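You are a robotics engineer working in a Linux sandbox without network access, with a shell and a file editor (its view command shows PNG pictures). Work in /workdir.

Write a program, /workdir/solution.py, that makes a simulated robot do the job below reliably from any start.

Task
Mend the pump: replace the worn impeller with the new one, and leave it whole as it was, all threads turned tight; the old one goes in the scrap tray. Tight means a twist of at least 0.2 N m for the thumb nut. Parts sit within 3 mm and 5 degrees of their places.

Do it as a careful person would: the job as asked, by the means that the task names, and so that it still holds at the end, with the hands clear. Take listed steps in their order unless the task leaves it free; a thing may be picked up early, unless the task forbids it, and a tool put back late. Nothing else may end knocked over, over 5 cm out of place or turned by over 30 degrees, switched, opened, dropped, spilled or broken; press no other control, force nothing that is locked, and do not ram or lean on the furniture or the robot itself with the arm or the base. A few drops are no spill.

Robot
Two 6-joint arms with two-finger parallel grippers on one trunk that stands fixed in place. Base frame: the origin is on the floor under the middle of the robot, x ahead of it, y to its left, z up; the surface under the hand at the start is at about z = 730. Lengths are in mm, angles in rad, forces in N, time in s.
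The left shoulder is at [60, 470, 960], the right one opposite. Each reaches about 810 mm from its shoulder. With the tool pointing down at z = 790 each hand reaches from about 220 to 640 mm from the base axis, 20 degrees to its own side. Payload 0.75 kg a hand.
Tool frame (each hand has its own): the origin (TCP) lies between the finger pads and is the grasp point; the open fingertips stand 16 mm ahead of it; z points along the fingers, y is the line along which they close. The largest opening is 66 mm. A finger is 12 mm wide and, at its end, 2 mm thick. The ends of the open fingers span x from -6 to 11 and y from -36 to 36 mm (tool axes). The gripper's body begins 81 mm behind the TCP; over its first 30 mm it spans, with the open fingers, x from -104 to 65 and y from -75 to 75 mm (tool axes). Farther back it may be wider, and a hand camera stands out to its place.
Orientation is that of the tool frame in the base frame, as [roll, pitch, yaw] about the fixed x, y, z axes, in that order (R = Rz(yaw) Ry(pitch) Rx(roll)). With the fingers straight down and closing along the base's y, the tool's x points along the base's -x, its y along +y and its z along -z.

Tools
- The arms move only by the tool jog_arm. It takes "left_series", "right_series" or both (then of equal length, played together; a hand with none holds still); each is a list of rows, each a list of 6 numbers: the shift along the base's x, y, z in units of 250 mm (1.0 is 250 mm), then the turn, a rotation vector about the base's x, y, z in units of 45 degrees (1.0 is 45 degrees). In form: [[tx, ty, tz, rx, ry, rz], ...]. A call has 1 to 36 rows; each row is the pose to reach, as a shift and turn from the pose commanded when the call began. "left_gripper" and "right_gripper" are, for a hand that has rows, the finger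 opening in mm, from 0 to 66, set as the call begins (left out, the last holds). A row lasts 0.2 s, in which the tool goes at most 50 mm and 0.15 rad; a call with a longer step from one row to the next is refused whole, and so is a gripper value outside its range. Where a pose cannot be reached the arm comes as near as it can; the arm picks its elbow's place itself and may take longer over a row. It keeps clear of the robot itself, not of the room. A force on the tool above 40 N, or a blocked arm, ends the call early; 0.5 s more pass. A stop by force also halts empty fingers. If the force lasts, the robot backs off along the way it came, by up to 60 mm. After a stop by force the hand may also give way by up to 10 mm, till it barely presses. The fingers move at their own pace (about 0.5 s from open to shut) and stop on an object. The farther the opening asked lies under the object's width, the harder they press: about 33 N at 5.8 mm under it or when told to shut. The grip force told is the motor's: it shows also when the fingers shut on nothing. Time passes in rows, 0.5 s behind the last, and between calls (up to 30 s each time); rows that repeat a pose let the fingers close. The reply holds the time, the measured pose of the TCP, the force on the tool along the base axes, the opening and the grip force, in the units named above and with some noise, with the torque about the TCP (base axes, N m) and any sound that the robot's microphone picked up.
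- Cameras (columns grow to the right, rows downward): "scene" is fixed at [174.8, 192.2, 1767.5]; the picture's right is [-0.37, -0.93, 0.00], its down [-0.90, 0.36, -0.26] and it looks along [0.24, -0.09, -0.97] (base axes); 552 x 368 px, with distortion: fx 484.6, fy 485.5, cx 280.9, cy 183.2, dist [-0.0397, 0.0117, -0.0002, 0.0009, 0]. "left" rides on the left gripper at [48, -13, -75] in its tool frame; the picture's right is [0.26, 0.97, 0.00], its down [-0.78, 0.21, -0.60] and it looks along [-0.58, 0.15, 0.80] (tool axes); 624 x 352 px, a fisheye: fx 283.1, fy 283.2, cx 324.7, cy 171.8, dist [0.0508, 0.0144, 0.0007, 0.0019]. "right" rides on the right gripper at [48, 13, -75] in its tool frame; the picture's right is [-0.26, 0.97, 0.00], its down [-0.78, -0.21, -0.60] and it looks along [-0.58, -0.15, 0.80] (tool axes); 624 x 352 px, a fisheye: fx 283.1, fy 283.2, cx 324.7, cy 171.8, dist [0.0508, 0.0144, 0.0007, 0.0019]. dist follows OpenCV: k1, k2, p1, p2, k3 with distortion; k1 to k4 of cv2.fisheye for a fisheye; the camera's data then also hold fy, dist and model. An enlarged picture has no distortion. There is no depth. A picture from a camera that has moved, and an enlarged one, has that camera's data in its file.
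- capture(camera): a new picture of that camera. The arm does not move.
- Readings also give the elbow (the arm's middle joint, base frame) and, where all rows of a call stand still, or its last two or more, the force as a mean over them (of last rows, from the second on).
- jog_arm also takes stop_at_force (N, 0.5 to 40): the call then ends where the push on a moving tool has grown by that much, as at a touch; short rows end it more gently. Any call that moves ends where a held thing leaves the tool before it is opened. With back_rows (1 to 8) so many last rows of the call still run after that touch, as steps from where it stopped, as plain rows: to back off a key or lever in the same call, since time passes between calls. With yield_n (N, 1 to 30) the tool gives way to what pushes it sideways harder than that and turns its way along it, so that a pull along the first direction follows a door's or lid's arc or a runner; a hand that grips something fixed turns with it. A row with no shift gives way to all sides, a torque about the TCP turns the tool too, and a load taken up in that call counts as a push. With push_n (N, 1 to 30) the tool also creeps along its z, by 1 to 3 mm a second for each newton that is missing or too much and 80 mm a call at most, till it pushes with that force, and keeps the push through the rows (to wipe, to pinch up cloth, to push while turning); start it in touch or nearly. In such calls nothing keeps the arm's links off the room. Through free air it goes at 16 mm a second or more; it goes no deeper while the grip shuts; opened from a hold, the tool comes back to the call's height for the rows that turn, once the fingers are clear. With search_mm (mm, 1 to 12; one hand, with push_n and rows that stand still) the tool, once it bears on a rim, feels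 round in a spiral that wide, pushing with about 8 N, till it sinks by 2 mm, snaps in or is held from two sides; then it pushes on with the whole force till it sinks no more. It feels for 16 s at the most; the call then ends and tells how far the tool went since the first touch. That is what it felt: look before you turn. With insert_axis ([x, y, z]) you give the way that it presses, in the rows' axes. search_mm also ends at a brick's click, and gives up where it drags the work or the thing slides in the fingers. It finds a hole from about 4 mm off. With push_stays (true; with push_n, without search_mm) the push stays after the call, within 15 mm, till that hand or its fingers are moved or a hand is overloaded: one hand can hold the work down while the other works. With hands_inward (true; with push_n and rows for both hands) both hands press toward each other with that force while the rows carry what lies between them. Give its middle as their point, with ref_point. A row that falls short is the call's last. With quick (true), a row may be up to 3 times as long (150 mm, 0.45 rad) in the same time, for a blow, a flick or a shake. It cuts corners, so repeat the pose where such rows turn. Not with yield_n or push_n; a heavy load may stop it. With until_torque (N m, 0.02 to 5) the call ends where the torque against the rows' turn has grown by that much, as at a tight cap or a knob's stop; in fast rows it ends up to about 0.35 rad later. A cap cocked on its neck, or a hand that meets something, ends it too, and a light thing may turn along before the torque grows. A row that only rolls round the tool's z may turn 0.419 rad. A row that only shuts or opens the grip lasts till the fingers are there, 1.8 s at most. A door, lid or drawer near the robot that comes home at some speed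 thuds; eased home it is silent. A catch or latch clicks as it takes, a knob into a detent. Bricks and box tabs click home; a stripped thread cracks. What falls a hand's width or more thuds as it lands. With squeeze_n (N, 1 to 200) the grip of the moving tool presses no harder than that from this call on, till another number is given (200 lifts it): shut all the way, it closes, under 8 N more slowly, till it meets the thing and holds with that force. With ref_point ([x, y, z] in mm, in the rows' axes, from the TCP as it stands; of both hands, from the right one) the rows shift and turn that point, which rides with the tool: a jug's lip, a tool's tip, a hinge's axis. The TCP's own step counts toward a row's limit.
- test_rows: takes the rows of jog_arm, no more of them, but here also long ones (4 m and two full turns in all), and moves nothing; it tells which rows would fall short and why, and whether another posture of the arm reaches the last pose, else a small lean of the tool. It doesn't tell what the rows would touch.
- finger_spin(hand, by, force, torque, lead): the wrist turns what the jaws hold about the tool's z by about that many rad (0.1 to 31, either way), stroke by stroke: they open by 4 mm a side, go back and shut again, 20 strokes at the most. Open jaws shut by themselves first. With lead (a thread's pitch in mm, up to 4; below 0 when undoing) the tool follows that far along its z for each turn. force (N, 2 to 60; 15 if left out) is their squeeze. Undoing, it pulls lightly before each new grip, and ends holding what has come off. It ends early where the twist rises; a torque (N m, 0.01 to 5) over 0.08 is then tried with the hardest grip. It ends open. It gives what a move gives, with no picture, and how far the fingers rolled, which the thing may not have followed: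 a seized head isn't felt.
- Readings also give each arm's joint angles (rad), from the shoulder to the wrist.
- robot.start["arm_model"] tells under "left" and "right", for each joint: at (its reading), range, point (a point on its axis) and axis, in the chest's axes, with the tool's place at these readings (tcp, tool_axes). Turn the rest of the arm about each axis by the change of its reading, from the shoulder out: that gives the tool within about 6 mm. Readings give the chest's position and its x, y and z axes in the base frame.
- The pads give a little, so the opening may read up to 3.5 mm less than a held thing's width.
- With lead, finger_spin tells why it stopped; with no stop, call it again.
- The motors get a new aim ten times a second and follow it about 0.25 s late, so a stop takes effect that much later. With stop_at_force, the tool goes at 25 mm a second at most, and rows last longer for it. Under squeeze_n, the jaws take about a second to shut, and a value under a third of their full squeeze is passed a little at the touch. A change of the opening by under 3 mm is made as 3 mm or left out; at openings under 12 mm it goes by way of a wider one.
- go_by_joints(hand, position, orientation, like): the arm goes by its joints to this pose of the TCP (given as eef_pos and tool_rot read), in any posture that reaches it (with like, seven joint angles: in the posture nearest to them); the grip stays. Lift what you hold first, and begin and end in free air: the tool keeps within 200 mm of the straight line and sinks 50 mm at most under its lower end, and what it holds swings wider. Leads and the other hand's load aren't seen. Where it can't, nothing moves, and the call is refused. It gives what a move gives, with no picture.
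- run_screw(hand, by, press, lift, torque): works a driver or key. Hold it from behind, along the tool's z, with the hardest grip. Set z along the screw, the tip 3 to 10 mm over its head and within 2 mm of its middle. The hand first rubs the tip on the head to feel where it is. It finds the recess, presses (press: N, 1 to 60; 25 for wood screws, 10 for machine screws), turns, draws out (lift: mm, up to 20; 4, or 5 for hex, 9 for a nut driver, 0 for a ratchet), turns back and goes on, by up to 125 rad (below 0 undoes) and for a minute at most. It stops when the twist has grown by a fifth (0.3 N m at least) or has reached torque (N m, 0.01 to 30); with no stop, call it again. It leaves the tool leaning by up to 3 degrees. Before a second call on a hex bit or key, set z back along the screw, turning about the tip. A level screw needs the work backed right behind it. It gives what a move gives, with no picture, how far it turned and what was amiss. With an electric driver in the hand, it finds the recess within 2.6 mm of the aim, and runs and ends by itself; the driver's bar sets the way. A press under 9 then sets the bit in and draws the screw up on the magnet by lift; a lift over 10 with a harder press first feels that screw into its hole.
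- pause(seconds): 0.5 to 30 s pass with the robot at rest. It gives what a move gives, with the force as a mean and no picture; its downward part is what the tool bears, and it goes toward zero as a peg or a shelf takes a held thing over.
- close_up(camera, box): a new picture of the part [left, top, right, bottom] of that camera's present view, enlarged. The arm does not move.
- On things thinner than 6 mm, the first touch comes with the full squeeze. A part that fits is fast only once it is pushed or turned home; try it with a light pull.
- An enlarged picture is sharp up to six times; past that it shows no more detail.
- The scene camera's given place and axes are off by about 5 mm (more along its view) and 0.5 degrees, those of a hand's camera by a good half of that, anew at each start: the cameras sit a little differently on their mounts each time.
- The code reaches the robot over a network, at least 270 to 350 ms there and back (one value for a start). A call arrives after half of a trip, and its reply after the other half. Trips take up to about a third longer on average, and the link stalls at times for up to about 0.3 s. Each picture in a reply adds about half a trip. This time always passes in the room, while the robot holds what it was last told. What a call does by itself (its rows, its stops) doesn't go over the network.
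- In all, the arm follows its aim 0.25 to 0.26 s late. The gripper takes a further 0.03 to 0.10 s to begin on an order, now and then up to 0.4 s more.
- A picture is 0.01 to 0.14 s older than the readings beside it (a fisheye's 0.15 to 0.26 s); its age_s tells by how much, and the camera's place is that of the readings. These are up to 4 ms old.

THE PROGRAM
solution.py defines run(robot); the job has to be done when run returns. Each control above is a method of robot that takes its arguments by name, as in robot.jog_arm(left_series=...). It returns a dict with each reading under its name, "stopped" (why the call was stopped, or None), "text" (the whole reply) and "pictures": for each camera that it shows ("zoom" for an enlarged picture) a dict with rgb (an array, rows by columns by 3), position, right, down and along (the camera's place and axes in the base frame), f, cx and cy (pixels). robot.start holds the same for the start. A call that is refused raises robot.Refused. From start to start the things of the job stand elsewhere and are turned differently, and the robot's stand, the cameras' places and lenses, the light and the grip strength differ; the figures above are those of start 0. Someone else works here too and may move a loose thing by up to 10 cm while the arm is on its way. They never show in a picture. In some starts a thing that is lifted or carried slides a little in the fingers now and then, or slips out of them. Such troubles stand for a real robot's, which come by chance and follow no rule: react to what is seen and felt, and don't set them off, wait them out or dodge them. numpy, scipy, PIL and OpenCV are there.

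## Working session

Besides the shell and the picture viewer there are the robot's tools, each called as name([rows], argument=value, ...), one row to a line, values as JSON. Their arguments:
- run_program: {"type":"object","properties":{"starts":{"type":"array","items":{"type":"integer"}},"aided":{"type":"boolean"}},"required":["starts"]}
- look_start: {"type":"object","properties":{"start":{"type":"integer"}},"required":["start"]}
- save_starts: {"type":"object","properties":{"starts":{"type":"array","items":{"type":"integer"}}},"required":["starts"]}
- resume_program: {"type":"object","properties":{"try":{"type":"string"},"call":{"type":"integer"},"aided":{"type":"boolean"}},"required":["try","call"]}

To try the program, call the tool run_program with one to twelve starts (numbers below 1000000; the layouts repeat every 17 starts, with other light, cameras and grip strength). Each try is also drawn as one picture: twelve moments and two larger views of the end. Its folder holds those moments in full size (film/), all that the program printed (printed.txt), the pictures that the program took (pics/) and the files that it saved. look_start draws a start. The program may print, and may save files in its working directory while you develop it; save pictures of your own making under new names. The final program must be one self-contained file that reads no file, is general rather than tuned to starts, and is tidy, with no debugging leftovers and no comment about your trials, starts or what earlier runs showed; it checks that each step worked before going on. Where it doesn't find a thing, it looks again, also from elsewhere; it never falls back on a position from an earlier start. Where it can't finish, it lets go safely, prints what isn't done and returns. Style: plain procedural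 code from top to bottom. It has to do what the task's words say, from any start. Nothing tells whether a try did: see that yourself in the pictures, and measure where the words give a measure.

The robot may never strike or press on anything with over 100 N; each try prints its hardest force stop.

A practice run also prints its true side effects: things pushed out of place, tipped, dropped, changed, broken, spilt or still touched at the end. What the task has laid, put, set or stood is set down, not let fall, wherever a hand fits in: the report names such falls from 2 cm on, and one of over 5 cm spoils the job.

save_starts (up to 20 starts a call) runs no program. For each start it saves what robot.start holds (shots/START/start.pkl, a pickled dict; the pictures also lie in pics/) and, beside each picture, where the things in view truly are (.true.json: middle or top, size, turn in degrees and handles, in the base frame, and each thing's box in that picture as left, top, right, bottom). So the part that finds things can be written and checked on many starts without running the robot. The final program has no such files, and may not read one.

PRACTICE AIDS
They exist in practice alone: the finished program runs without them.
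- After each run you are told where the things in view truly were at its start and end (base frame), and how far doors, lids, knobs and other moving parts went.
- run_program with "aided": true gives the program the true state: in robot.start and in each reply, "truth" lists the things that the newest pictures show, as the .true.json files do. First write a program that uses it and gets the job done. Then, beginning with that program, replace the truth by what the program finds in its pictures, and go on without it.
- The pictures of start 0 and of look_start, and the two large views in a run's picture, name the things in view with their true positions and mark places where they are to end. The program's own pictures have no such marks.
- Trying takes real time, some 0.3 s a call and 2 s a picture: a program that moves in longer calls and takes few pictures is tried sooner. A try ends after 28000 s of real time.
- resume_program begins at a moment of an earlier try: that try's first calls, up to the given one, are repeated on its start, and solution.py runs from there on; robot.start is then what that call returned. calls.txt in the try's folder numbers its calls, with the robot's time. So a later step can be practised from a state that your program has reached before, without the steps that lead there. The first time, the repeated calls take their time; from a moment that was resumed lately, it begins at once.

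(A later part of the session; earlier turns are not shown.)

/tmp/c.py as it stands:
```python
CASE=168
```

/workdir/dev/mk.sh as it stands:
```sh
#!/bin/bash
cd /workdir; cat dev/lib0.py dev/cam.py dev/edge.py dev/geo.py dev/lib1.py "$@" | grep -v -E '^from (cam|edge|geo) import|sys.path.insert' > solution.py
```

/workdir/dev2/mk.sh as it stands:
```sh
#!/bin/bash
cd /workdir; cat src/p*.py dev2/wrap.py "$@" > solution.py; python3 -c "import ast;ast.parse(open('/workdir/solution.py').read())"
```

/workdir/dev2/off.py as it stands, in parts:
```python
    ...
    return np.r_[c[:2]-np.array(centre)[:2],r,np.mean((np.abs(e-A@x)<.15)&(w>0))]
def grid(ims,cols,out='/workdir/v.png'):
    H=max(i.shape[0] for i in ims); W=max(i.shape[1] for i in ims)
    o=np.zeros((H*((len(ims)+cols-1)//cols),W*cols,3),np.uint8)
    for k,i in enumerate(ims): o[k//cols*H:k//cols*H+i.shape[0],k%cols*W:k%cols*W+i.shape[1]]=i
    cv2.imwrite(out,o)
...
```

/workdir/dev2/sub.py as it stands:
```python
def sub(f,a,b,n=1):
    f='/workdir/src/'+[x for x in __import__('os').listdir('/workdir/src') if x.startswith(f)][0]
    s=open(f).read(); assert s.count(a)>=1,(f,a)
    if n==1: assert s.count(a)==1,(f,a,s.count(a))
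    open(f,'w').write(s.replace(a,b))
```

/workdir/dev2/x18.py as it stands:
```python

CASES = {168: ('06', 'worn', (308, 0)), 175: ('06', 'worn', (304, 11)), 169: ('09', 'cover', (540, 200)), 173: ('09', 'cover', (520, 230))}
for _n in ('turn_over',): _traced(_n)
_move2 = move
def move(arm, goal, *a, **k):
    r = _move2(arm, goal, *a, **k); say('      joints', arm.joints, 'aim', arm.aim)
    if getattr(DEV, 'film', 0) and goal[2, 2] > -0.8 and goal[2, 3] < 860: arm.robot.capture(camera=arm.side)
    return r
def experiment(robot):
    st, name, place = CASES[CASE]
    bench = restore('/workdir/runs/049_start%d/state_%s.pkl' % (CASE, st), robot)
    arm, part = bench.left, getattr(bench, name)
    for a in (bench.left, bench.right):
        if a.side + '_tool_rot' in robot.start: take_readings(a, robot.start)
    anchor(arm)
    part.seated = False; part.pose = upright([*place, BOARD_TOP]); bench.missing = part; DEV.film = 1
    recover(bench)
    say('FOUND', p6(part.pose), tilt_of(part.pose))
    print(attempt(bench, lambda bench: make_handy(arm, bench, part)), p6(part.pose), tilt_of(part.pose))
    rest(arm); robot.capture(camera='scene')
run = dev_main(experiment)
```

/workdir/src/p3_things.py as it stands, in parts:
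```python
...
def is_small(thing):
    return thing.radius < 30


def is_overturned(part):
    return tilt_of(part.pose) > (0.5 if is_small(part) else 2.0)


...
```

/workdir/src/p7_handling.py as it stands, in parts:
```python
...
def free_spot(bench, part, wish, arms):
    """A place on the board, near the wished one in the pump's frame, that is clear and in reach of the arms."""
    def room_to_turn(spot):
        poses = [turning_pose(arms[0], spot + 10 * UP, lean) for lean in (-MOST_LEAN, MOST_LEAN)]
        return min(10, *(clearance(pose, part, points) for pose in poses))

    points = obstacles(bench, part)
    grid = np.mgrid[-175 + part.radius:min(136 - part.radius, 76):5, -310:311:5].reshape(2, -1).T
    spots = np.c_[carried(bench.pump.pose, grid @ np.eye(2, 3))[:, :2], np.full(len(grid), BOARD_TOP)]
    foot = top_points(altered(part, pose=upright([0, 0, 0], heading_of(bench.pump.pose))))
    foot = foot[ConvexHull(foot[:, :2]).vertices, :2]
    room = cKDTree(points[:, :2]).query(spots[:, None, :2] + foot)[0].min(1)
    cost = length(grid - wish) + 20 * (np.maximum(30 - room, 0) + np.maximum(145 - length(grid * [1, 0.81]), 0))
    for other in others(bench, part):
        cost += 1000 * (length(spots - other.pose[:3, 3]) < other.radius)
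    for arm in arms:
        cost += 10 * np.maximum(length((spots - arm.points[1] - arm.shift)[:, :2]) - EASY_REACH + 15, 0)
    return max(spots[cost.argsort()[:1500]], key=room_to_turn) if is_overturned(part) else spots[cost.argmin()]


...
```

```bash
cd /workdir; cut -c1-210 runs/051_start168/dev.txt | grep -v "fit .*share 0.[0-4]"; cat > dev2/pics.py <<'EOF'
import cv2,numpy as np,glob,os,sys
fs=[f for r in sys.argv[1:] for f in sorted(glob.glob('/workdir/runs/%s*/pics/*.png'%r)) if not os.path.basename(f).startswith('000')]
ims=[]
for f in fs[:24]:
    im=cv2.imread(f); s=min(416/im.shape[1],235/im.shape[0]); im=cv2.resize(im,None,fx=s,fy=s,interpolation=cv2.INTER_AREA)
    o=np.zeros((235,416,3),np.uint8); o[:im.shape[0],:im.shape[1]]=im; cv2.putText(o,os.path.basename(f),(2,12),0,.45,(0,255,255),1); ims.append(o)
while len(ims)%3: ims.append(ims[0]*0)
cv2.imwrite('/workdir/v.png',np.vstack([np.hstack(ims[k:k+3]) for k in range(0,len(ims),3)]))
EOF
python3 dev2/pics.py 051
```

```text
[223 530s] RECOVER
[224 531s]     fingers 32.5 F [ 1.9 -3.1  0.9] T [ 0.13  0.09 -0.02] w 32.5 0
[224 531s] SEARCH worn impeller
[224 531s] SPOT_FROM_HAND left worn impeller
[225 533s]     move left (279.1 52.6 964.0 | h -61.2 tilt 0.0 0.0) off [ 0.3   0.56  0.46 -0.07 -0.03 -0.06] F [ 1.3 -1.8  0.6] T [-0.04 -0.02 -0.03] w 66.0 0
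[225 533s]       joints [1.05 0.44 1.26 0.04 1.48 0.08] aim [1.05 0.42 1.25 0.04 1.48 0.08]
[226 533s]   fit 26 worn impeller share 0.98 n 130 (305.0 6.1 763.9 | h 178.5 tilt -0.0 -0.0) moved [-3.01  2.98 -0.08 -0.    0.   -1.54] [(308.0, 0.0, 753.0, 25.0, 180)]
[226 533s] FOUND (305.0 6.1 763.9 | h 178.5 tilt -0.0 -0.0) 3.141570424348375
[226 533s] CHECKPOINT 00 call 226
[226 533s] PARK left worn impeller
[226 533s] TURN_OVER left worn impeller
[227 543s]     move left (285.7 41.2 964.5 | h 28.8 tilt 19.8 -36.0) off [ 1.58  0.27  4.59 -0.33 -0.04  0.42] F [0.2 0.8 0. ] T [-0.13 -0.08 -0.01] w 66.0 0
[227 543s]       joints [1.05 0.09 1.98 0.04 0.3  1.67] aim [1.05 0.08 1.98 0.05 0.3  1.65]
[228 546s]     move left (285.7 41.2 810.9 | h 28.8 tilt 19.8 -36.0) off [ 0.68 -1.78  1.43 -0.03  0.14  0.01] F [-0.4  0.2 -0.4] T [ 0.02  0.01 -0.01] w 66.0 0
[228 546s]       joints [ 1.05  0.46  2.1   0.03 -0.17  1.67] aim [ 1.05  0.44  2.1   0.04 -0.18  1.66]
[230 546s]   fit 27 worn impeller share 0.81 n 106 (305.4 5.2 763.6 | h 178.5 tilt -0.2 -0.3) moved [ 0.44 -0.9  -0.31 -0.25  0.23  0.  ] [(308.0, 0.0, 753.0, 25.0, 180)]
[231 549s]     move left (279.2 52.8 782.5 | h 28.8 tilt 19.8 -36.0) off [ 1.47 -0.64  0.62 -0.01 -0.09  0.44] F [ 1.9 -1.3 -1.8] T [ 0.01 -0.03 -0.03] w 28.1 0
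[231 549s]       joints [ 1.05  0.52  2.15  0.06 -0.29  1.64] aim [ 1.05  0.5   2.15  0.04 -0.29  1.65]
[233 552s]     move left (286.2 40.3 768.6 | h 28.8 tilt 19.8 -36.0) off [-0.6   2.38 -2.26  0.67  0.24  0.09] F [ 0.5  1.1 -1.8] T [ 0.07  0.04 -0.04] w 28.1 0
[233 552s]       joints [ 1.05  0.59  2.09  0.05 -0.28  1.65] aim [ 1.05  0.57  2.08  0.04 -0.29  1.66]
[238 558s]     settle 4 off [ 0.68 -0.51  0.74 -0.15 -0.29 -0.08] trim [ 0.25  3.12 -0.29 -0.36 -0.79  0.66]
[239 560s]     fingers 0 F [-2.7  4.1  7. ] T [-0.18 -0.09  0.05] w 16.3 33
[240 564s]     move left (286.2 40.3 828.6 | h 28.8 tilt 19.8 -36.0) off [-1.81  0.61 -3.69  0.53  0.41 -0.15] F [ 0.2  0.2 -2.7] T [0.   0.02 0.01] w 10.7 33
[240 564s]       joints [ 1.06  0.42  2.1   0.03 -0.12  1.67] aim [ 1.05  0.39  2.1   0.04 -0.13  1.66]
[242 567s]     move left (286.2 40.3 964.0 | h 28.8 tilt 19.8 -36.0) off [-1.94  0.49 -2.78  0.25  0.39 -0.44] F [-0.1  1.  -3.4] T [-0.07 -0.02  0.02] w 10.7 33
[242 567s]       joints [1.05 0.11 1.99 0.08 0.3  1.62] aim [1.05 0.08 1.98 0.05 0.29 1.65]
[243 572s]     move left (318.6 231.6 961.2 | h -39.7 tilt 26.3 31.6) off [-0.68 -2.29 -2.85 -0.32  0.44 -0.06] F [ 0.5  0.5 -3.7] T [-0.22  0.09 -0.04] w 10.5 33
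[243 572s]       joints [ 1.09  0.24  1.81 -0.67  1.54  0.69] aim [ 1.09  0.22  1.8  -0.68  1.55  0.7 ]
[244 575s]     move left (318.6 231.6 822.7 | h -39.7 tilt 26.3 31.6) off [-1.09 -2.06 -2.14 -0.26  0.26  0.22] F [ 0.2 -1.4 -1.8] T [-0.04  0.1   0.04] w 10.5 33
[244 575s]       joints [ 1.09  0.53  1.91 -0.73  1.26  0.97] aim [ 1.09  0.5   1.91 -0.74  1.26  0.97]
[246 578s]     move left (318.6 231.6 797.7 | h -39.7 tilt 26.3 31.6) off [ 1.39 -2.25  4.02 -0.21 -0.33 -0.6 ] F [-0.9 -1.9  5.7] T [ 0.33 -0.2   0.01] w 10.9 33
[246 578s]       joints [ 1.09  0.57  1.92 -0.76  1.22  1.01] aim [ 1.09  0.57  1.91 -0.76  1.22  1.02]
[248 580s]     fingers 66 F [-0.6 -0.1  0.5] T [0.08 0.01 0.1 ] w 66.0 0
[249 582s]     move left (300.3 209.5 825.6 | h -39.7 tilt 26.3 31.6) off [ 0.3   1.05 -1.16  0.16  0.    0.01] F [ 0.4  1.6 -0.8] T [-0.08 -0.02 -0.08] w 66.0 0
[249 582s]       joints [ 1.15  0.54  1.87 -0.69  1.31  0.98] aim [ 1.15  0.52  1.86 -0.69  1.31  0.98]
[250 582s] SEARCH worn impeller
[250 582s] SPOT_FROM_HAND left worn impeller
[251 585s]     move left (300.6 210.5 924.0 | h -39.7 tilt 26.2 31.7) off [ 0.82  1.04 -1.38  0.24  0.07  0.16] F [-0.5 -0.2 -1.7] T [-0.02 -0.02 -0.04] w 66.0 0
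[251 585s]       joints [ 1.15  0.33  1.81 -0.66  1.51  0.8 ] aim [ 1.15  0.31  1.8  -0.66  1.52  0.8 ]
[252 590s]     move left (283.2 282.8 964.0 | h -39.1 tilt 0.0 0.0) off [ 0.82  0.21  1.74  0.2  -0.37 -0.08] F [ 1.  -1.   0.2] T [0.   0.   0.05] w 66.0 0
[252 590s]       joints [ 0.67 -0.13  2.04  0.04  1.27  0.09] aim [ 0.67 -0.14  2.04  0.04  1.27  0.09]
[253 590s]   fit 41 worn impeller share 0.74 n 115 (338.8 254.5 741.7 | h -0.0 tilt -0.0 0.0) moved [-0.33  0.11 -0.31 -0.02 -0.04 -0.  ] [(341.0, 249.0, 756.0, -31.0, 5)]
[254 596s]     move left (330.0 600.0 1010.0 | h 25.8 tilt 0.0 0.0) off [-1.15 -0.1  -0.42 -0.    0.24 -0.15] F [-2.3 -0.7 -1.9] T [ 0.13 -0.13 -0.02] w 66.0 0
[254 596s]       joints [-0.43 -0.15  1.91  0.04  1.43  0.11] aim [-0.43 -0.17  1.9   0.04  1.43  0.12]
```

View /workdir/v.png

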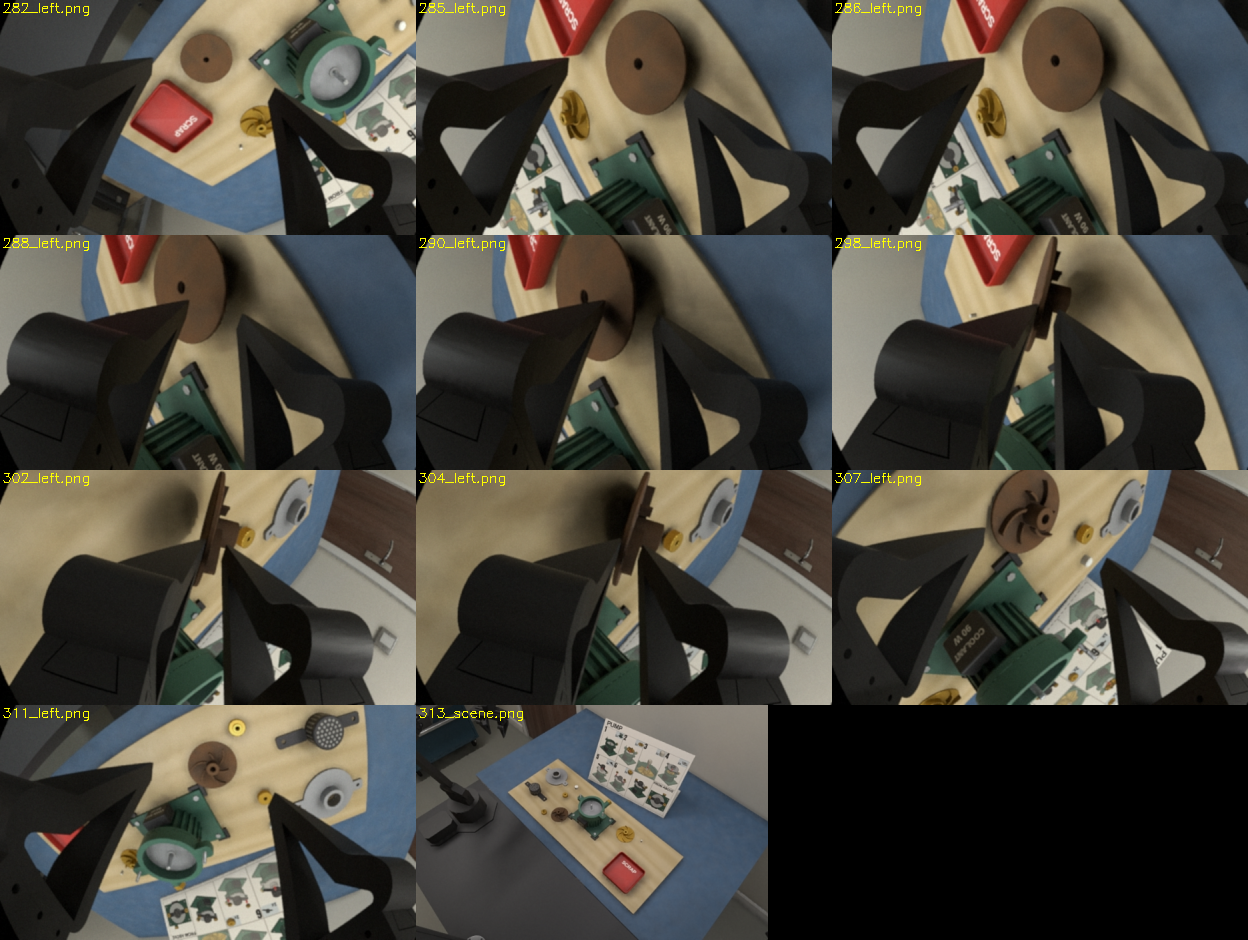

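```bash
cd /workdir; python3 - <<'EOF'
exec(open('dev2/sub.py').read())
sub('p7','''    return max(spots[cost.argsort()[:1500]], key=room_to_turn) if is_overturned(part) else spots[cost.argmin()]
''','''    if is_small(part) and is_overturned(part):
        return max(spots[cost.argsort()[:1500]], key=room_to_turn)
    return spots[cost.argmin()]
''')
EOF
echo "CASE=169" > /tmp/c.py; dev2/mk.sh /tmp/c.py dev2/x18.py
```

```text
(no output)
```

resume_program(try="049_start169", call=412, aided=true)

```text
start 169: the program ran to its end; ended at 951 s after 31 calls; force stops 0; side effects: none; picture: runs/052_start169/film.png
truly, at the start (base frame, mm): new impeller middle [523.0, -236.0, 753.0], turned 24.0 degrees; pump cover middle [429.0, 80.0, 852.0], turned -90.0 degrees; inlet strainer middle [429.0, 80.0, 863.0], turned -90.0 degrees; thumb nut middle [429.0, 146.0, 858.0], turned -90.0 degrees; thumb nut middle [429.0, 14.0, 858.0], turned -90.0 degrees; scrap tray top [339.0, -190.0, 746.0], turned -90.0 degrees; coolant pump middle [436.0, 80.0, 802.0], turned -90.0 degrees; scrap tray middle [339.0, -190.0, 754.0], turned -90.0 degrees; pump board middle [409.0, 80.0, 742.0], turned -90.0 degrees; leaflet middle [715.0, 96.0, 863.0], turned -99.0 degrees
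truly, at the end (base frame, mm): new impeller middle [430.0, 79.0, 831.0], turned 62.0 degrees; pump cover middle [498.0, 306.0, 754.0], turned -79.0 degrees; inlet strainer middle [363.0, 334.0, 759.0], turned -90.0 degrees; hub cap middle [430.0, 80.0, 849.0], turned 48.0 degrees; thumb nut middle [430.0, 258.0, 750.0], turned -174.0 degrees; thumb nut middle [371.0, 226.0, 750.0], turned -178.0 degrees; worn impeller middle [341.0, -188.0, 757.0], turned -106.0 degrees; scrap tray top [339.0, -190.0, 746.0], turned -90.0 degrees
True (499.0 305.5 739.7 | h 10.4 tilt 0.0 0.0) 0.0
```

```bash
cd /workdir; cut -c1-190 runs/052_start169/dev.txt | grep -v "fit .*share 0.[0-4]\|joints"; python3 dev2/pics.py 052
```

```text
[397 873s] RECOVER
[398 874s]     fingers 56.3 F [-0.1  1.4 -0.9] T [ 0.   -0.06 -0.01] w 56.3 0
[398 874s] SEARCH cover
[398 874s] SPOT_FROM_HAND left cover
[399 878s]     move left (487.7 229.4 964.0 | h -29.4 tilt 0.0 0.0) off [ 1.62  1.16  0.56  0.02  0.18 -0.12] F [ 3.1 -1.9  0.9] T [0.05 0.13 0.02] w 65.9 0
[400 878s]   fit 36 cover share 0.56 n 125 (564.9 188.7 765.9 | h -174.3 tilt 0.0 -0.0) moved [ 2.78  1.97 -0.06 -0.   -0.    5.67] [(564.0, 189.0, 754.0, -63.0, 180)]
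[400 878s]   fit 37 cover share 0.78 n 181 (564.9 188.6 765.9 | h -153.1 tilt 0.0 -0.0) moved [-0.01 -0.09 -0.01 -0.   -0.    1.2 ] [(564.0, 189.0, 754.0, -63.0, 180)]
[400 878s] FOUND (564.9 188.6 765.9 | h -153.1 tilt 0.0 -0.0) 3.1415098279707365
[400 878s] CHECKPOINT 00 call 400
[400 878s] PARK left cover
[400 878s] TURN_OVER left cover
[401 894s]     move left (516.1 215.8 964.7 | h 60.9 tilt 35.9 -20.0) off [ 0.98  1.3   5.79 -0.43 -0.3   0.37] F [-1.4  0.6 -0.1] T [-0.03 -0.05  0.02] w 65.9 0
[402 896s]     move left (516.1 215.8 812.9 | h 60.9 tilt 35.9 -20.0) off [ 2.13 -1.44  0.4   0.06 -0.04 -0.4 ] F [ 1.6 -1.9 -0.6] T [0.04 0.03 0.04] w 65.9 0
[404 896s]   fit 38 cover share 0.63 n 93 (565.3 189.0 766.1 | h -152.7 tilt 0.3 0.6) moved [ 0.44  0.44  0.18  0.65 -0.32  0.42] [(564.0, 189.0, 754.0, -63.0, 180)]
[404 896s]   fit 39 cover share 0.64 n 94 (565.2 189.1 766.2 | h -152.6 tilt 0.2 0.6) moved [-0.14  0.04  0.11 -0.08  0.16  0.01] [(564.0, 189.0, 754.0, -63.0, 180)]
[404 896s]   fit 51 cover share 0.50 n 77 (565.2 189.1 766.1 | h -179.7 tilt 0.0 0.0) moved [ 0.24  0.47  0.13  0.01 -0.    0.29] [(564.0, 189.0, 754.0, -63.0, 180)]
[404 896s]   fit 52 cover share 0.64 n 94 (565.1 189.1 766.3 | h -152.9 tilt 0.0 0.0) moved [-0.09  0.01  0.19  0.01 -0.    0.73] [(564.0, 189.0, 754.0, -63.0, 180)]
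[405 904s]     move left (503.8 223.2 785.2 | h 60.9 tilt 35.9 -20.0) off [0.37 0.77 0.86 0.02 0.06 0.07] F [-2.9  0.7 -0.8] T [-0.11 -0.15  0.01] w 28.2 0
[407 907s]     move left (516.4 216.3 771.2 | h 60.9 tilt 35.9 -20.0) off [ 0.52  0.85 -0.16  0.24  0.08  0.08] F [-2.1  1.9 -0.5] T [-0.09 -0.14 -0.02] w 28.2 0
[409 909s]     settle 1 off [ 0.54 -0.1   0.14  0.29 -0.08 -0.03] trim [-0.39  2.71  1.23  2.44 -3.77 -4.25]
[410 911s]     fingers 0 F [1.3 0.  4. ] T [-0.21 -0.22  0.02] w 11.8 33
[411 915s]     move left (516.4 216.3 831.2 | h 60.9 tilt 35.9 -20.0) off [-0.39  0.85 -0.95 -0.03  0.03  0.2 ] F [ 2.9 -1.5 -3. ] T [-0.09 -0.2   0.14] w 5.4 34
[413 918s]     move left (516.4 216.3 964.0 | h 60.9 tilt 35.9 -20.0) off [-2.14  0.92 -1.86  0.28 -0.05 -0.36] F [ 0.9 -0.8 -0.9] T [ 0.15  0.26 -0.02] w 5.4 33
[414 923s]     move left (516.4 345.1 962.1 | h 148.5 tilt -21.5 -35.1) off [ 0.7  -0.51 -4.02  0.36  0.18 -0.06] F [ 2.5 -0.8 -1.8] T [ 0.15  0.09 -0.08] w 5.4 33
[415 926s]     move left (516.4 345.1 844.9 | h 148.5 tilt -21.5 -35.1) off [ 1.03 -1.01 -2.72  0.25 -0.01  0.35] F [-5.6  0.9 -2.5] T [ 0.09 -0.13  0.07] w 5.4 33
[417 929s]     move left (516.4 345.1 819.9 | h 148.5 tilt -21.5 -35.1) off [ 1.42  1.56  0.38 -0.34 -0.49  0.1 ] F [-3.5  0.6  0.6] T [-0.21 -0.03  0.  ] w 6.1 33
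[419 931s]     fingers 66 F [-2.4 -0.1 -0.6] T [ 0.04 -0.06  0.06] w 65.9 0
[420 934s]     move left (531.3 369.6 847.8 | h 148.5 tilt -21.5 -35.1) off [ 0.32  0.46  1.57 -0.09 -0.42 -0.06] F [-6.3  0.   0.9] T [ 0.   -0.09  0.06] w 65.9 0
[421 934s] SEARCH cover
[421 934s] SPOT_FROM_HAND left cover
[422 936s]     move left (531.6 370.0 924.0 | h 148.5 tilt -21.2 -35.1) off [ 0.42  0.72 -2.35 -0.06  0.2  -0.08] F [-1.9  0.9 -0.5] T [-0.04  0.04 -0.03] w 65.9 0
[424 945s]     move left (446.7 343.2 964.0 | h -18.3 tilt 0.0 0.0) off [ 0.3   0.83  0.47 -0.09  0.03  0.16] F [ 2.2 -0.4  1.3] T [0.01 0.12 0.03] w 65.9 0
[425 945s]   fit 53 cover share 0.68 n 169 (499.0 305.6 739.9 | h -1.7 tilt -0.1 0.0) moved [13.01 -1.09 -2.12 -0.02 -0.07 -1.66] [(498.0, 306.0, 754.0, -79.0, 0)]
[425 945s]   fit 54 cover share 0.78 n 197 (498.9 305.6 740.0 | h 10.3 tilt -0.1 0.0) moved [12.99 -1.06 -2.02 -0.03 -0.05  2.89] [(498.0, 306.0, 754.0, -79.0, 0)]
[425 945s]   fit 55 cover share 0.79 n 198 (499.0 305.5 739.7 | h 10.4 tilt -0.1 0.1) moved [ 0.07 -0.04 -0.28 -0.03 -0.04  0.01] [(498.0, 306.0, 754.0, -79.0, 0)]
[426 951s]     move left (330.1 600.0 1010.0 | h 25.8 tilt 0.0 0.0) off [ 0.87 -0.14 -0.37  0.04 -0.18 -0.37] F [ 0.5  0.4 -0.3] T [-0.06  0.15  0.01] w 65.9 0
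```

View /workdir/v.png

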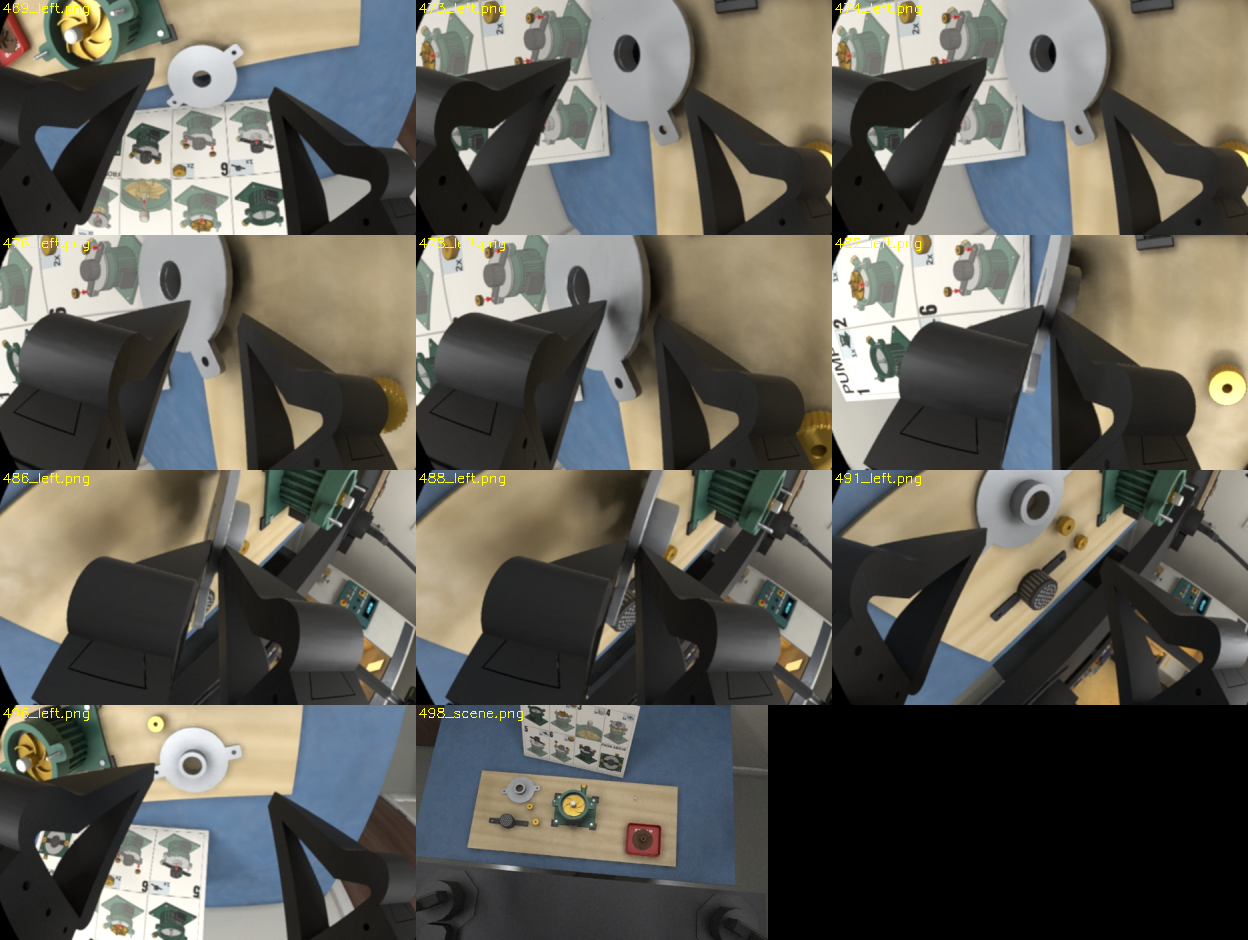

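```bash
cd /workdir; echo "CASE=173" > /tmp/c.py; dev2/mk.sh /tmp/c.py dev2/x18.py
```

```text
(no output)
```

resume_program(try="049_start173", call=373, aided=true)

```text
start 173: the program ran to its end; ended at 1096 s after 87 calls; force stops 0; side effects: none; picture: runs/053_start173/film.png
truly, at the start (base frame, mm): new impeller middle [624.0, -146.0, 752.0], turned -8.0 degrees; pump cover middle [479.0, 130.0, 852.0], turned -90.0 degrees; inlet strainer middle [479.0, 130.0, 863.0], turned -90.0 degrees; thumb nut middle [479.0, 196.0, 858.0], turned -90.0 degrees; thumb nut middle [479.0, 64.0, 858.0], turned -90.0 degrees; scrap tray top [480.0, -37.0, 746.0], turned 93.0 degrees; coolant pump middle [486.0, 130.0, 802.0], turned -90.0 degrees; scrap tray middle [480.0, -37.0, 754.0], turned 93.0 degrees; pump board middle [459.0, 130.0, 742.0], turned -90.0 degrees
truly, at the end (base frame, mm): new impeller middle [480.0, 130.0, 831.0], turned 65.0 degrees; pump cover middle [548.0, 357.0, 754.0], turned -133.0 degrees; inlet strainer middle [397.0, 435.0, 759.0], turned -90.0 degrees; hub cap middle [479.0, 130.0, 849.0], turned -91.0 degrees; thumb nut middle [472.0, 304.0, 750.0], turned 167.0 degrees; thumb nut middle [409.0, 308.0, 750.0], turned 161.0 degrees; worn impeller middle [481.0, -37.0, 757.0], turned -144.0 degrees; scrap tray top [480.0, -37.0, 746.0], turned 93.0 degrees
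Trouble: the left arm fell short: out of reach.
Trouble: the left arm fell short: stopped in row 3 (left hand): the held thing left the tool; the commanded pose is now the measured one.
Trouble: the left arm fell short: stopped in row 3 (left hand): the held thing left the tool; the commanded pose is now the measured one.
Trouble: the cover is not where it was.
True (550.7 359.5 740.0 | h -43.0 tilt 0.0 0.0) 0.0
```

```bash
cd /workdir; cut -c1-170 runs/053_start173/dev.txt | grep -v "fit " | sed -n '8,$p'; echo "CASE=175" > /tmp/c.py; dev2/mk.sh /tmp/c.py dev2/x18.py
```

```text
[362 874s] CHECKPOINT 00 call 362
[362 874s] PARK left cover
[362 874s] TURN_OVER left cover
[364 894s] TEXT left hand out of reach, approached as far as the arm can: row 8 (row 8: joint 6 at its end (1 is at the shoulder); short by 10.0 mm and 0.07 rad)
[365 895s] TROUBLE in turn_over the left arm fell short: out of reach
[365 895s] RECOVER
[366 896s]     fingers 66.0 F [3.7 0.2 0.3] T [-0.02  0.13 -0.1 ] w 65.9 0
[366 896s] PARK left cover
[366 896s] TURN_OVER left cover
[369 912s]     move left (582.1 292.2 812.8 | h -169.1 tilt 7.7 -40.4) off [-1.26 -0.05 -0.3   0.21  0.09 -0.19] F [-0.5  0.6 -0.4] T [-0.04 -0.02 -0.03] w 65.9 0
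[369 912s]       joints [0.09 0.79 1.42 0.96 0.97 2.84] aim [0.09 0.76 1.42 0.97 0.97 2.84]
[372 918s]     move left (580.3 305.3 785.8 | h -169.2 tilt 7.7 -40.4) off [ 0.19 -0.28  0.84  0.24 -0.29 -0.06] F [-1.8  0.3 -0.7] T [ 0.12 -0.08  0.06] w 28.1 0
[372 918s]       joints [0.07 0.83 1.43 0.99 0.95 2.76] aim [0.06 0.81 1.42 1.   0.96 2.76]
[374 921s]     move left (583.0 291.2 771.8 | h -169.2 tilt 7.7 -40.4) off [-0.1  -0.02  0.58  0.08 -0.06 -0.16] F [-1.   0.2 -0.9] T [0.04 0.01 0.03] w 28.1 0
[374 921s]       joints [0.09 0.88 1.4  1.01 0.93 2.76] aim [0.09 0.85 1.4  1.01 0.93 2.76]
[375 921s]     settle 0 off [-0.1  -0.02  0.58  0.08 -0.06 -0.16] trim [ 0.26 -0.97  0.93  1.88  0.75  1.6 ]
[376 923s]     fingers 0 F [-2.4  2.3  4.7] T [-0.23 -0.18 -0.05] w 9.7 33
[377 925s] STOP stopped in row 3 (left hand): the held thing left the tool; the commanded pose is now the measured one
[377 925s] TEXT stopped in row 3 (left hand): the held thing left the tool; the commanded pose is now the measured one
[378 926s] TROUBLE in turn_over the left arm fell short: stopped in row 3 (left hand): the held thing left the tool; the commanded pose is now the measured one
[378 926s] RECOVER
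[379 928s]     fingers 32.0 F [ 2.3 -0.5 -1.3] T [ 0.03  0.04 -0.07] w 32.1 0
[380 930s]     move left (586.2 292.0 808.6 | h -169.2 tilt 8.1 -40.5) off [ 0.74  0.41  0.83  0.14 -0.31  0.08] F [-4.8 -1.2 -0.4] T [ 0.04 -0.07  0.11] w 32.1 0
[380 930s]       joints [0.09 0.8  1.41 0.98 0.96 2.82] aim [0.09 0.78 1.4  0.98 0.97 2.82]
[382 934s]     move left (587.0 292.4 924.0 | h -169.1 tilt 8.4 -40.4) off [-0.56  0.39 -1.17  0.02 -0.01 -0.21] F [-0.5  0.2 -0.8] T [ 0.07 -0.03  0.06] w 32.1 0
[382 934s]       joints [0.09 0.61 1.34 0.85 1.12 3.06] aim [0.09 0.58 1.33 0.85 1.12 3.07]
[382 934s] PARK left cover
[382 934s] TURN_OVER left cover
[383 936s]     move left (583.0 291.2 813.8 | h -169.2 tilt 7.7 -40.4) off [-0.24 -0.43  3.35  0.02 -0.17 -0.14] F [-3.6  0.  -0.4] T [-0.01 -0.03  0.06] w 65.9 0
[383 936s]       joints [0.09 0.78 1.42 0.96 0.97 2.84] aim [0.09 0.76 1.41 0.97 0.97 2.84]
[386 942s]     move left (582.4 291.0 924.0 | h -169.4 tilt 7.7 -40.4) off [-2.   -0.16 -0.41 -0.16 -0.2  -0.22] F [-2.5  0.7 -0.8] T [-0.02 -0.09  0.06] w 65.9 0
[386 942s]       joints [0.09 0.6  1.36 0.86 1.12 3.06] aim [0.09 0.57 1.34 0.85 1.12 3.07]
[388 951s]     move left (580.4 274.9 924.0 | h 16.5 tilt 11.6 -39.4) off [ 0.85 -0.14  2.05 -0.09 -0.07  0.16] F [ 2.5 -1.  -0.9] T [-0.02 -0.05  0.07] w 65.9 0
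[388 951s]       joints [0.13 0.56 1.42 0.87 1.   0.  ] aim [0.14 0.53 1.42 0.87 1.   0.  ]
[389 954s]     move left (580.4 274.9 814.1 | h 16.5 tilt 11.6 -39.4) off [ 1.38  1.12  1.68 -0.03 -0.13  0.13] F [0.9 0.1 0.1] T [ 0.07 -0.03  0.02] w 65.9 0
[389 954s]       joints [ 0.13  0.75  1.49  1.03  0.86 -0.26] aim [ 0.14  0.72  1.48  1.03  0.86 -0.26]
[392 959s]     move left (576.9 288.6 786.0 | h 16.5 tilt 11.7 -39.4) off [ 1.56 -1.01  1.35  0.13 -0.2   0.01] F [ 1.3 -0.7 -0.1] T [ 0.17 -0.06  0.07] w 28.1 0
[392 959s]       joints [ 0.11  0.8   1.51  1.07  0.84 -0.36] aim [ 0.11  0.77  1.51  1.08  0.84 -0.36]
[394 963s]     move left (581.0 274.9 772.1 | h 16.5 tilt 11.7 -39.4) off [-0.71  0.91 -0.54  0.07  0.41  0.01] F [-0.2 -0.1  0.3] T [ 0.    0.06 -0.06] w 28.1 0
[394 963s]       joints [ 0.13  0.84  1.48  1.09  0.82 -0.35] aim [ 0.14  0.82  1.47  1.1   0.82 -0.36]
[397 966s]     settle 2 off [-0.21 -0.18 -0.24  0.05  0.1  -0.09] trim [ 0.66  1.98  0.89  4.78 -0.4  -0.92]
[398 968s] STOP stopped in row 3 (left hand): the held thing left the tool; the commanded pose is now the measured one
[398 968s] TEXT stopped in row 3 (left hand): the held thing left the tool; the commanded pose is now the measured one
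[399 969s] TROUBLE in turn_over the left arm fell short: stopped in row 3 (left hand): the held thing left the tool; the commanded pose is now the measured one
[399 969s] RECOVER
[400 970s]     fingers 32.0 F [-1.2  0.  -0.1] T [ 0.1  -0.07  0.08] w 32.1 0
[401 973s]     move left (582.8 275.3 795.0 | h 16.6 tilt 12.0 -39.5) off [ 0.27 -0.29 -0.78  0.01 -0.16  0.02] F [ 2.3 -0.8 -1.1] T [ 0.   -0.08  0.04] w 32.1 0
[401 973s]       joints [ 0.13  0.8   1.48  1.07  0.83 -0.32] aim [ 0.13  0.77  1.48  1.07  0.84 -0.32]
[403 976s]     move left (583.1 275.0 924.0 | h 16.7 tilt 12.1 -39.5) off [-1.35 -0.38 -0.26  0.    0.1  -0.01] F [-1.8 -0.7 -1.3] T [ 0.01 -0.05  0.01] w 32.1 0
[403 976s]       joints [ 0.13  0.56  1.43  0.88  0.99 -0.01] aim [ 0.13  0.54  1.42  0.88  0.99 -0.01]
[403 976s] PARK left cover
[403 976s] TURN_OVER left cover
[404 979s]     move left (581.0 274.9 814.1 | h 16.5 tilt 11.7 -39.4) off [-0.43 -0.9   1.24  0.03 -0.11 -0.06] F [-4.6  0.6  0.6] T [ 0.09 -0.13  0.11] w 65.9 0
[404 979s]       joints [ 0.14  0.75  1.49  1.03  0.85 -0.26] aim [ 0.14  0.73  1.48  1.03  0.86 -0.27]
[406 979s] TROUBLE in turn_over the cover is not where it was
[406 979s] RECOVER
[407 983s]     fingers 66.0 F [-3.  -0.5 -0.4] T [ 0.08 -0.13  0.09] w 65.9 0
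[408 985s]     move left (581.4 274.3 836.4 | h 16.4 tilt 11.8 -39.5) off [ 0.63 -0.41  0.14  0.04 -0.27 -0.04] F [ 4.  -0.6 -1.5] T [-0.04  0.07 -0.1 ] w 65.9 0
[408 985s]       joints [ 0.14  0.71  1.49  1.    0.87 -0.22] aim [ 0.14  0.68  1.48  1.    0.88 -0.22]
[410 988s]     move left (582.0 273.9 924.0 | h 16.4 tilt 12.0 -39.4) off [-1.8   0.48 -0.08 -0.1   0.15  0.14] F [ 1.5 -0.4 -0.5] T [-0.05  0.11 -0.05] w 65.9 0
[410 988s]       joints [ 0.14  0.55  1.44  0.88  0.99 -0.01] aim [ 0.14  0.54  1.42  0.88  0.99 -0.01]
[410 988s] SEARCH cover
[410 988s] SPOT_FROM_HAND left cover
[411 992s]     move left (542.6 247.0 964.0 | h -25.4 tilt 0.0 0.0) off [-1.1  -0.1  -2.3  -0.25  0.44 -0.02] F [ 2.8 -1.5  0. ] T [0.07 0.14 0.  ] w 65.9 0
[411 992s]       joints [ 0.44  0.68  0.88 -0.02  1.6   0.02] aim [ 0.45  0.66  0.86 -0.02  1.61  0.03]
[412 992s] PARK left cover
[412 992s] TURN_OVER left cover
[414 1011s]     move left (585.1 259.5 961.9 | h -164.7 tilt 10.8 -39.7) off [ 0.86  0.85  2.36  0.12 -0.46 -0.33] F [ 1.4 -0.7 -1.3] T [ 0.01 -0.02 -0.02] w 65.9 0
[414 1011s]       joints [ 0.16  0.54  1.31  0.81  1.08 -3.03] aim [ 0.16  0.52  1.31  0.82  1.08 -3.03]
[417 1026s]     move left (585.1 259.5 812.7 | h -164.7 tilt 10.8 -39.7) off [ 0.24  0.04 -2.66  0.04  0.2   0.01] F [-1.1  0.  -1. ] T [-0.01 -0.04  0.03] w 65.9 0
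[417 1026s]       joints [0.16 0.79 1.44 1.01 0.86 2.91] aim [0.16 0.75 1.43 1.02 0.86 2.91]
[420 1032s]     move left (582.2 273.1 786.1 | h -164.7 tilt 10.8 -39.6) off [ 1.14 -1.37  0.54  0.16 -0.42 -0.33] F [-0.9  0.  -1.2] T [ 0.15 -0.12  0.05] w 28.1 0
[420 1032s]       joints [0.14 0.82 1.46 1.05 0.85 2.81] aim [0.14 0.8  1.45 1.06 0.85 2.82]
[422 1035s]     move left (586.0 259.3 772.1 | h -164.7 tilt 10.8 -39.6) off [-0.82  0.45 -2.06  0.17  0.03  0.02] F [-0.4  0.  -1.2] T [ 0.08 -0.03  0.08] w 28.1 0
[422 1035s]       joints [0.16 0.87 1.43 1.07 0.82 2.82] aim [0.16 0.84 1.41 1.08 0.83 2.82]
[425 1038s]     settle 2 off [ 0.16  0.26 -0.33 -0.09  0.08  0.08] trim [ 0.71  2.61 -2.35  2.6   1.32  2.65]
[426 1040s]     fingers 0 F [-0.4  0.6  3.8] T [-0.45 -0.09 -0.05] w 14.0 33
[427 1044s]     move left (586.0 259.3 832.1 | h -164.7 tilt 10.8 -39.6) off [ 0.32 -0.76 -1.76 -0.1   0.12 -0.05] F [ 3.5 -0.9 -1.9] T [-0.06  0.01  0.  ] w 5.7 33
[427 1044s]       joints [0.16 0.75 1.43 0.99 0.88 2.95] aim [0.16 0.72 1.42 0.99 0.88 2.96]
[431 1060s]     move left (586.0 259.3 964.0 | h -164.7 tilt 10.8 -39.6) off [-1.05  0.32 -3.61  0.35  0.21 -0.25] F [-3.1 -0.3 -2.1] T [ 0.03 -0.03  0.05] w 5.7 32
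[431 1060s]       joints [ 0.16  0.55  1.31  0.81  1.08 -3.02] aim [ 0.16  0.52  1.3   0.81  1.08 -3.02]
[433 1068s]     move left (562.1 400.1 960.4 | h -24.4 tilt -17.0 -37.4) off [ 0.32  0.56 -3.67  0.33  0.53  0.13] F [-6.3 -0.1 -3.4] T [ 0.12 -0.11  0.04] w 5.7 33
[433 1068s]       joints [-0.09  0.86  0.77  0.69  1.91 -0.38] aim [-0.09  0.83  0.76  0.7   1.91 -0.38]
[434 1071s]     move left (562.1 400.1 844.9 | h -24.4 tilt -17.0 -37.4) off [ 0.63  0.6  -0.96  0.26  0.11  0.31] F [ 5.1  0.1 -2.6] T [ 0.03  0.08 -0.07] w 5.7 32
[434 1071s]       joints [-0.09  0.97  0.94  0.65  1.69 -0.57] aim [-0.09  0.94  0.94  0.65  1.69 -0.57]
[436 1074s]     move left (562.1 400.1 819.9 | h -24.4 tilt -17.0 -37.4) off [ 1.91  1.05  3.61 -0.02 -0.31  0.54] F [-2.1 -0.8  0.8] T [-0.03  0.03  0.1 ] w 7.0 33
[436 1074s]       joints [-0.1   1.    0.95  0.65  1.65 -0.6 ] aim [-0.09  0.98  0.94  0.65  1.65 -0.6 ]
[438 1077s]     fingers 66 F [-3.2 -0.6  0.2] T [ 0.05 -0.11  0.09] w 65.9 0
[439 1080s]     move left (573.9 426.3 847.8 | h -24.4 tilt -17.0 -37.4) off [-0.43 -0.91  1.02  0.26  0.05 -0.03] F [-5.6 -0.5 -0.2] T [-0.02 -0.04  0.01] w 65.9 0
[439 1080s]       joints [-0.13  1.03  0.8   0.64  1.78 -0.55] aim [-0.14  1.01  0.79  0.65  1.78 -0.56]
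[440 1080s] SEARCH cover
[440 1080s] SPOT_FROM_HAND left cover
[441 1083s]     move left (573.5 425.3 924.0 | h -24.4 tilt -17.0 -37.2) off [-1.01 -0.16 -3.06 -0.01  0.41  0.04] F [10.3  0.5  0.3] T [ 0.    0.09 -0.06] w 65.9 0
[441 1083s]       joints [-0.13  0.96  0.7   0.67  1.91 -0.44] aim [-0.13  0.93  0.68  0.67  1.92 -0.43]
[442 1089s]     move left (493.2 389.7 964.0 | h -11.3 tilt 0.0 0.0) off [ 1.03 -1.79  1.48 -0.21 -0.01 -0.07] F [-1.   0.1 -0.1] T [-0.03 -0.17  0.02] w 65.9 0
[442 1089s]       joints [ 0.2   0.32  1.46 -0.02  1.37  0.03] aim [ 0.2   0.29  1.46 -0.02  1.37  0.03]
[444 1095s]     move left (330.0 599.9 1010.1 | h 25.8 tilt 0.0 0.0) off [ 0.62 -1.41  1.92 -0.12 -0.14  0.05] F [ 1.5 -0.3  1.5] T [ 0.01  0.08 -0.01] w 65.9 0
[444 1095s]       joints [-0.42 -0.19  1.94 -0.02  1.4   0.05] aim [-0.43 -0.2   1.94 -0.02  1.4   0.05]
```

resume_program(try="049_start175", call=210, aided=true)

```text
start 175: the program ran to its end; ended at 590 s after 48 calls; force stops 0; side effects: impeller worn was dropped, not set down; picture: runs/054_start175/film.png
truly, at the start (base frame, mm): new impeller middle [538.0, -184.0, 753.0], turned 43.0 degrees; pump cover middle [429.0, 130.0, 852.0], turned -90.0 degrees; inlet strainer middle [429.0, 130.0, 863.0], turned -90.0 degrees; thumb nut middle [429.0, 196.0, 858.0], turned -90.0 degrees; thumb nut middle [429.0, 64.0, 858.0], turned -90.0 degrees; scrap tray top [339.0, -140.0, 746.0], turned -90.0 degrees; coolant pump middle [436.0, 130.0, 802.0], turned -90.0 degrees; scrap tray middle [339.0, -140.0, 754.0], turned -90.0 degrees; pump board middle [409.0, 130.0, 742.0], turned -90.0 degrees; leaflet middle [713.0, 110.0, 863.0], turned -86.0 degrees
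truly, at the end (base frame, mm): new impeller middle [538.0, -184.0, 753.0], turned 43.0 degrees; pump cover middle [480.0, 433.0, 754.0], turned -90.0 degrees; inlet strainer middle [350.0, 433.0, 759.0], turned -90.0 degrees; hub cap middle [501.0, 308.0, 749.0], turned -56.0 degrees; thumb nut middle [428.0, 225.0, 750.0], turned 175.0 degrees; thumb nut middle [358.0, 304.0, 755.0], turned 151.0 degrees; worn impeller middle [304.0, 11.0, 753.0], turned -5.0 degrees; scrap tray top [339.0, -140.0, 746.0], turned -90.0 degrees
Trouble: the left arm fell short: out of reach.
Trouble: the left arm fell short: out of reach.
Trouble: the left arm fell short: out of reach.
Trouble: the left arm fell short: out of reach.
Trouble: the left arm fell short: out of reach.
Trouble: the left arm fell short: out of reach.
Trouble: the left arm fell short: out of reach.
Trouble: the left arm fell short: out of reach.
False (297.7 9.3 764.1 | h 179.7 tilt 0.1 0.3) 3.136568488114424
```

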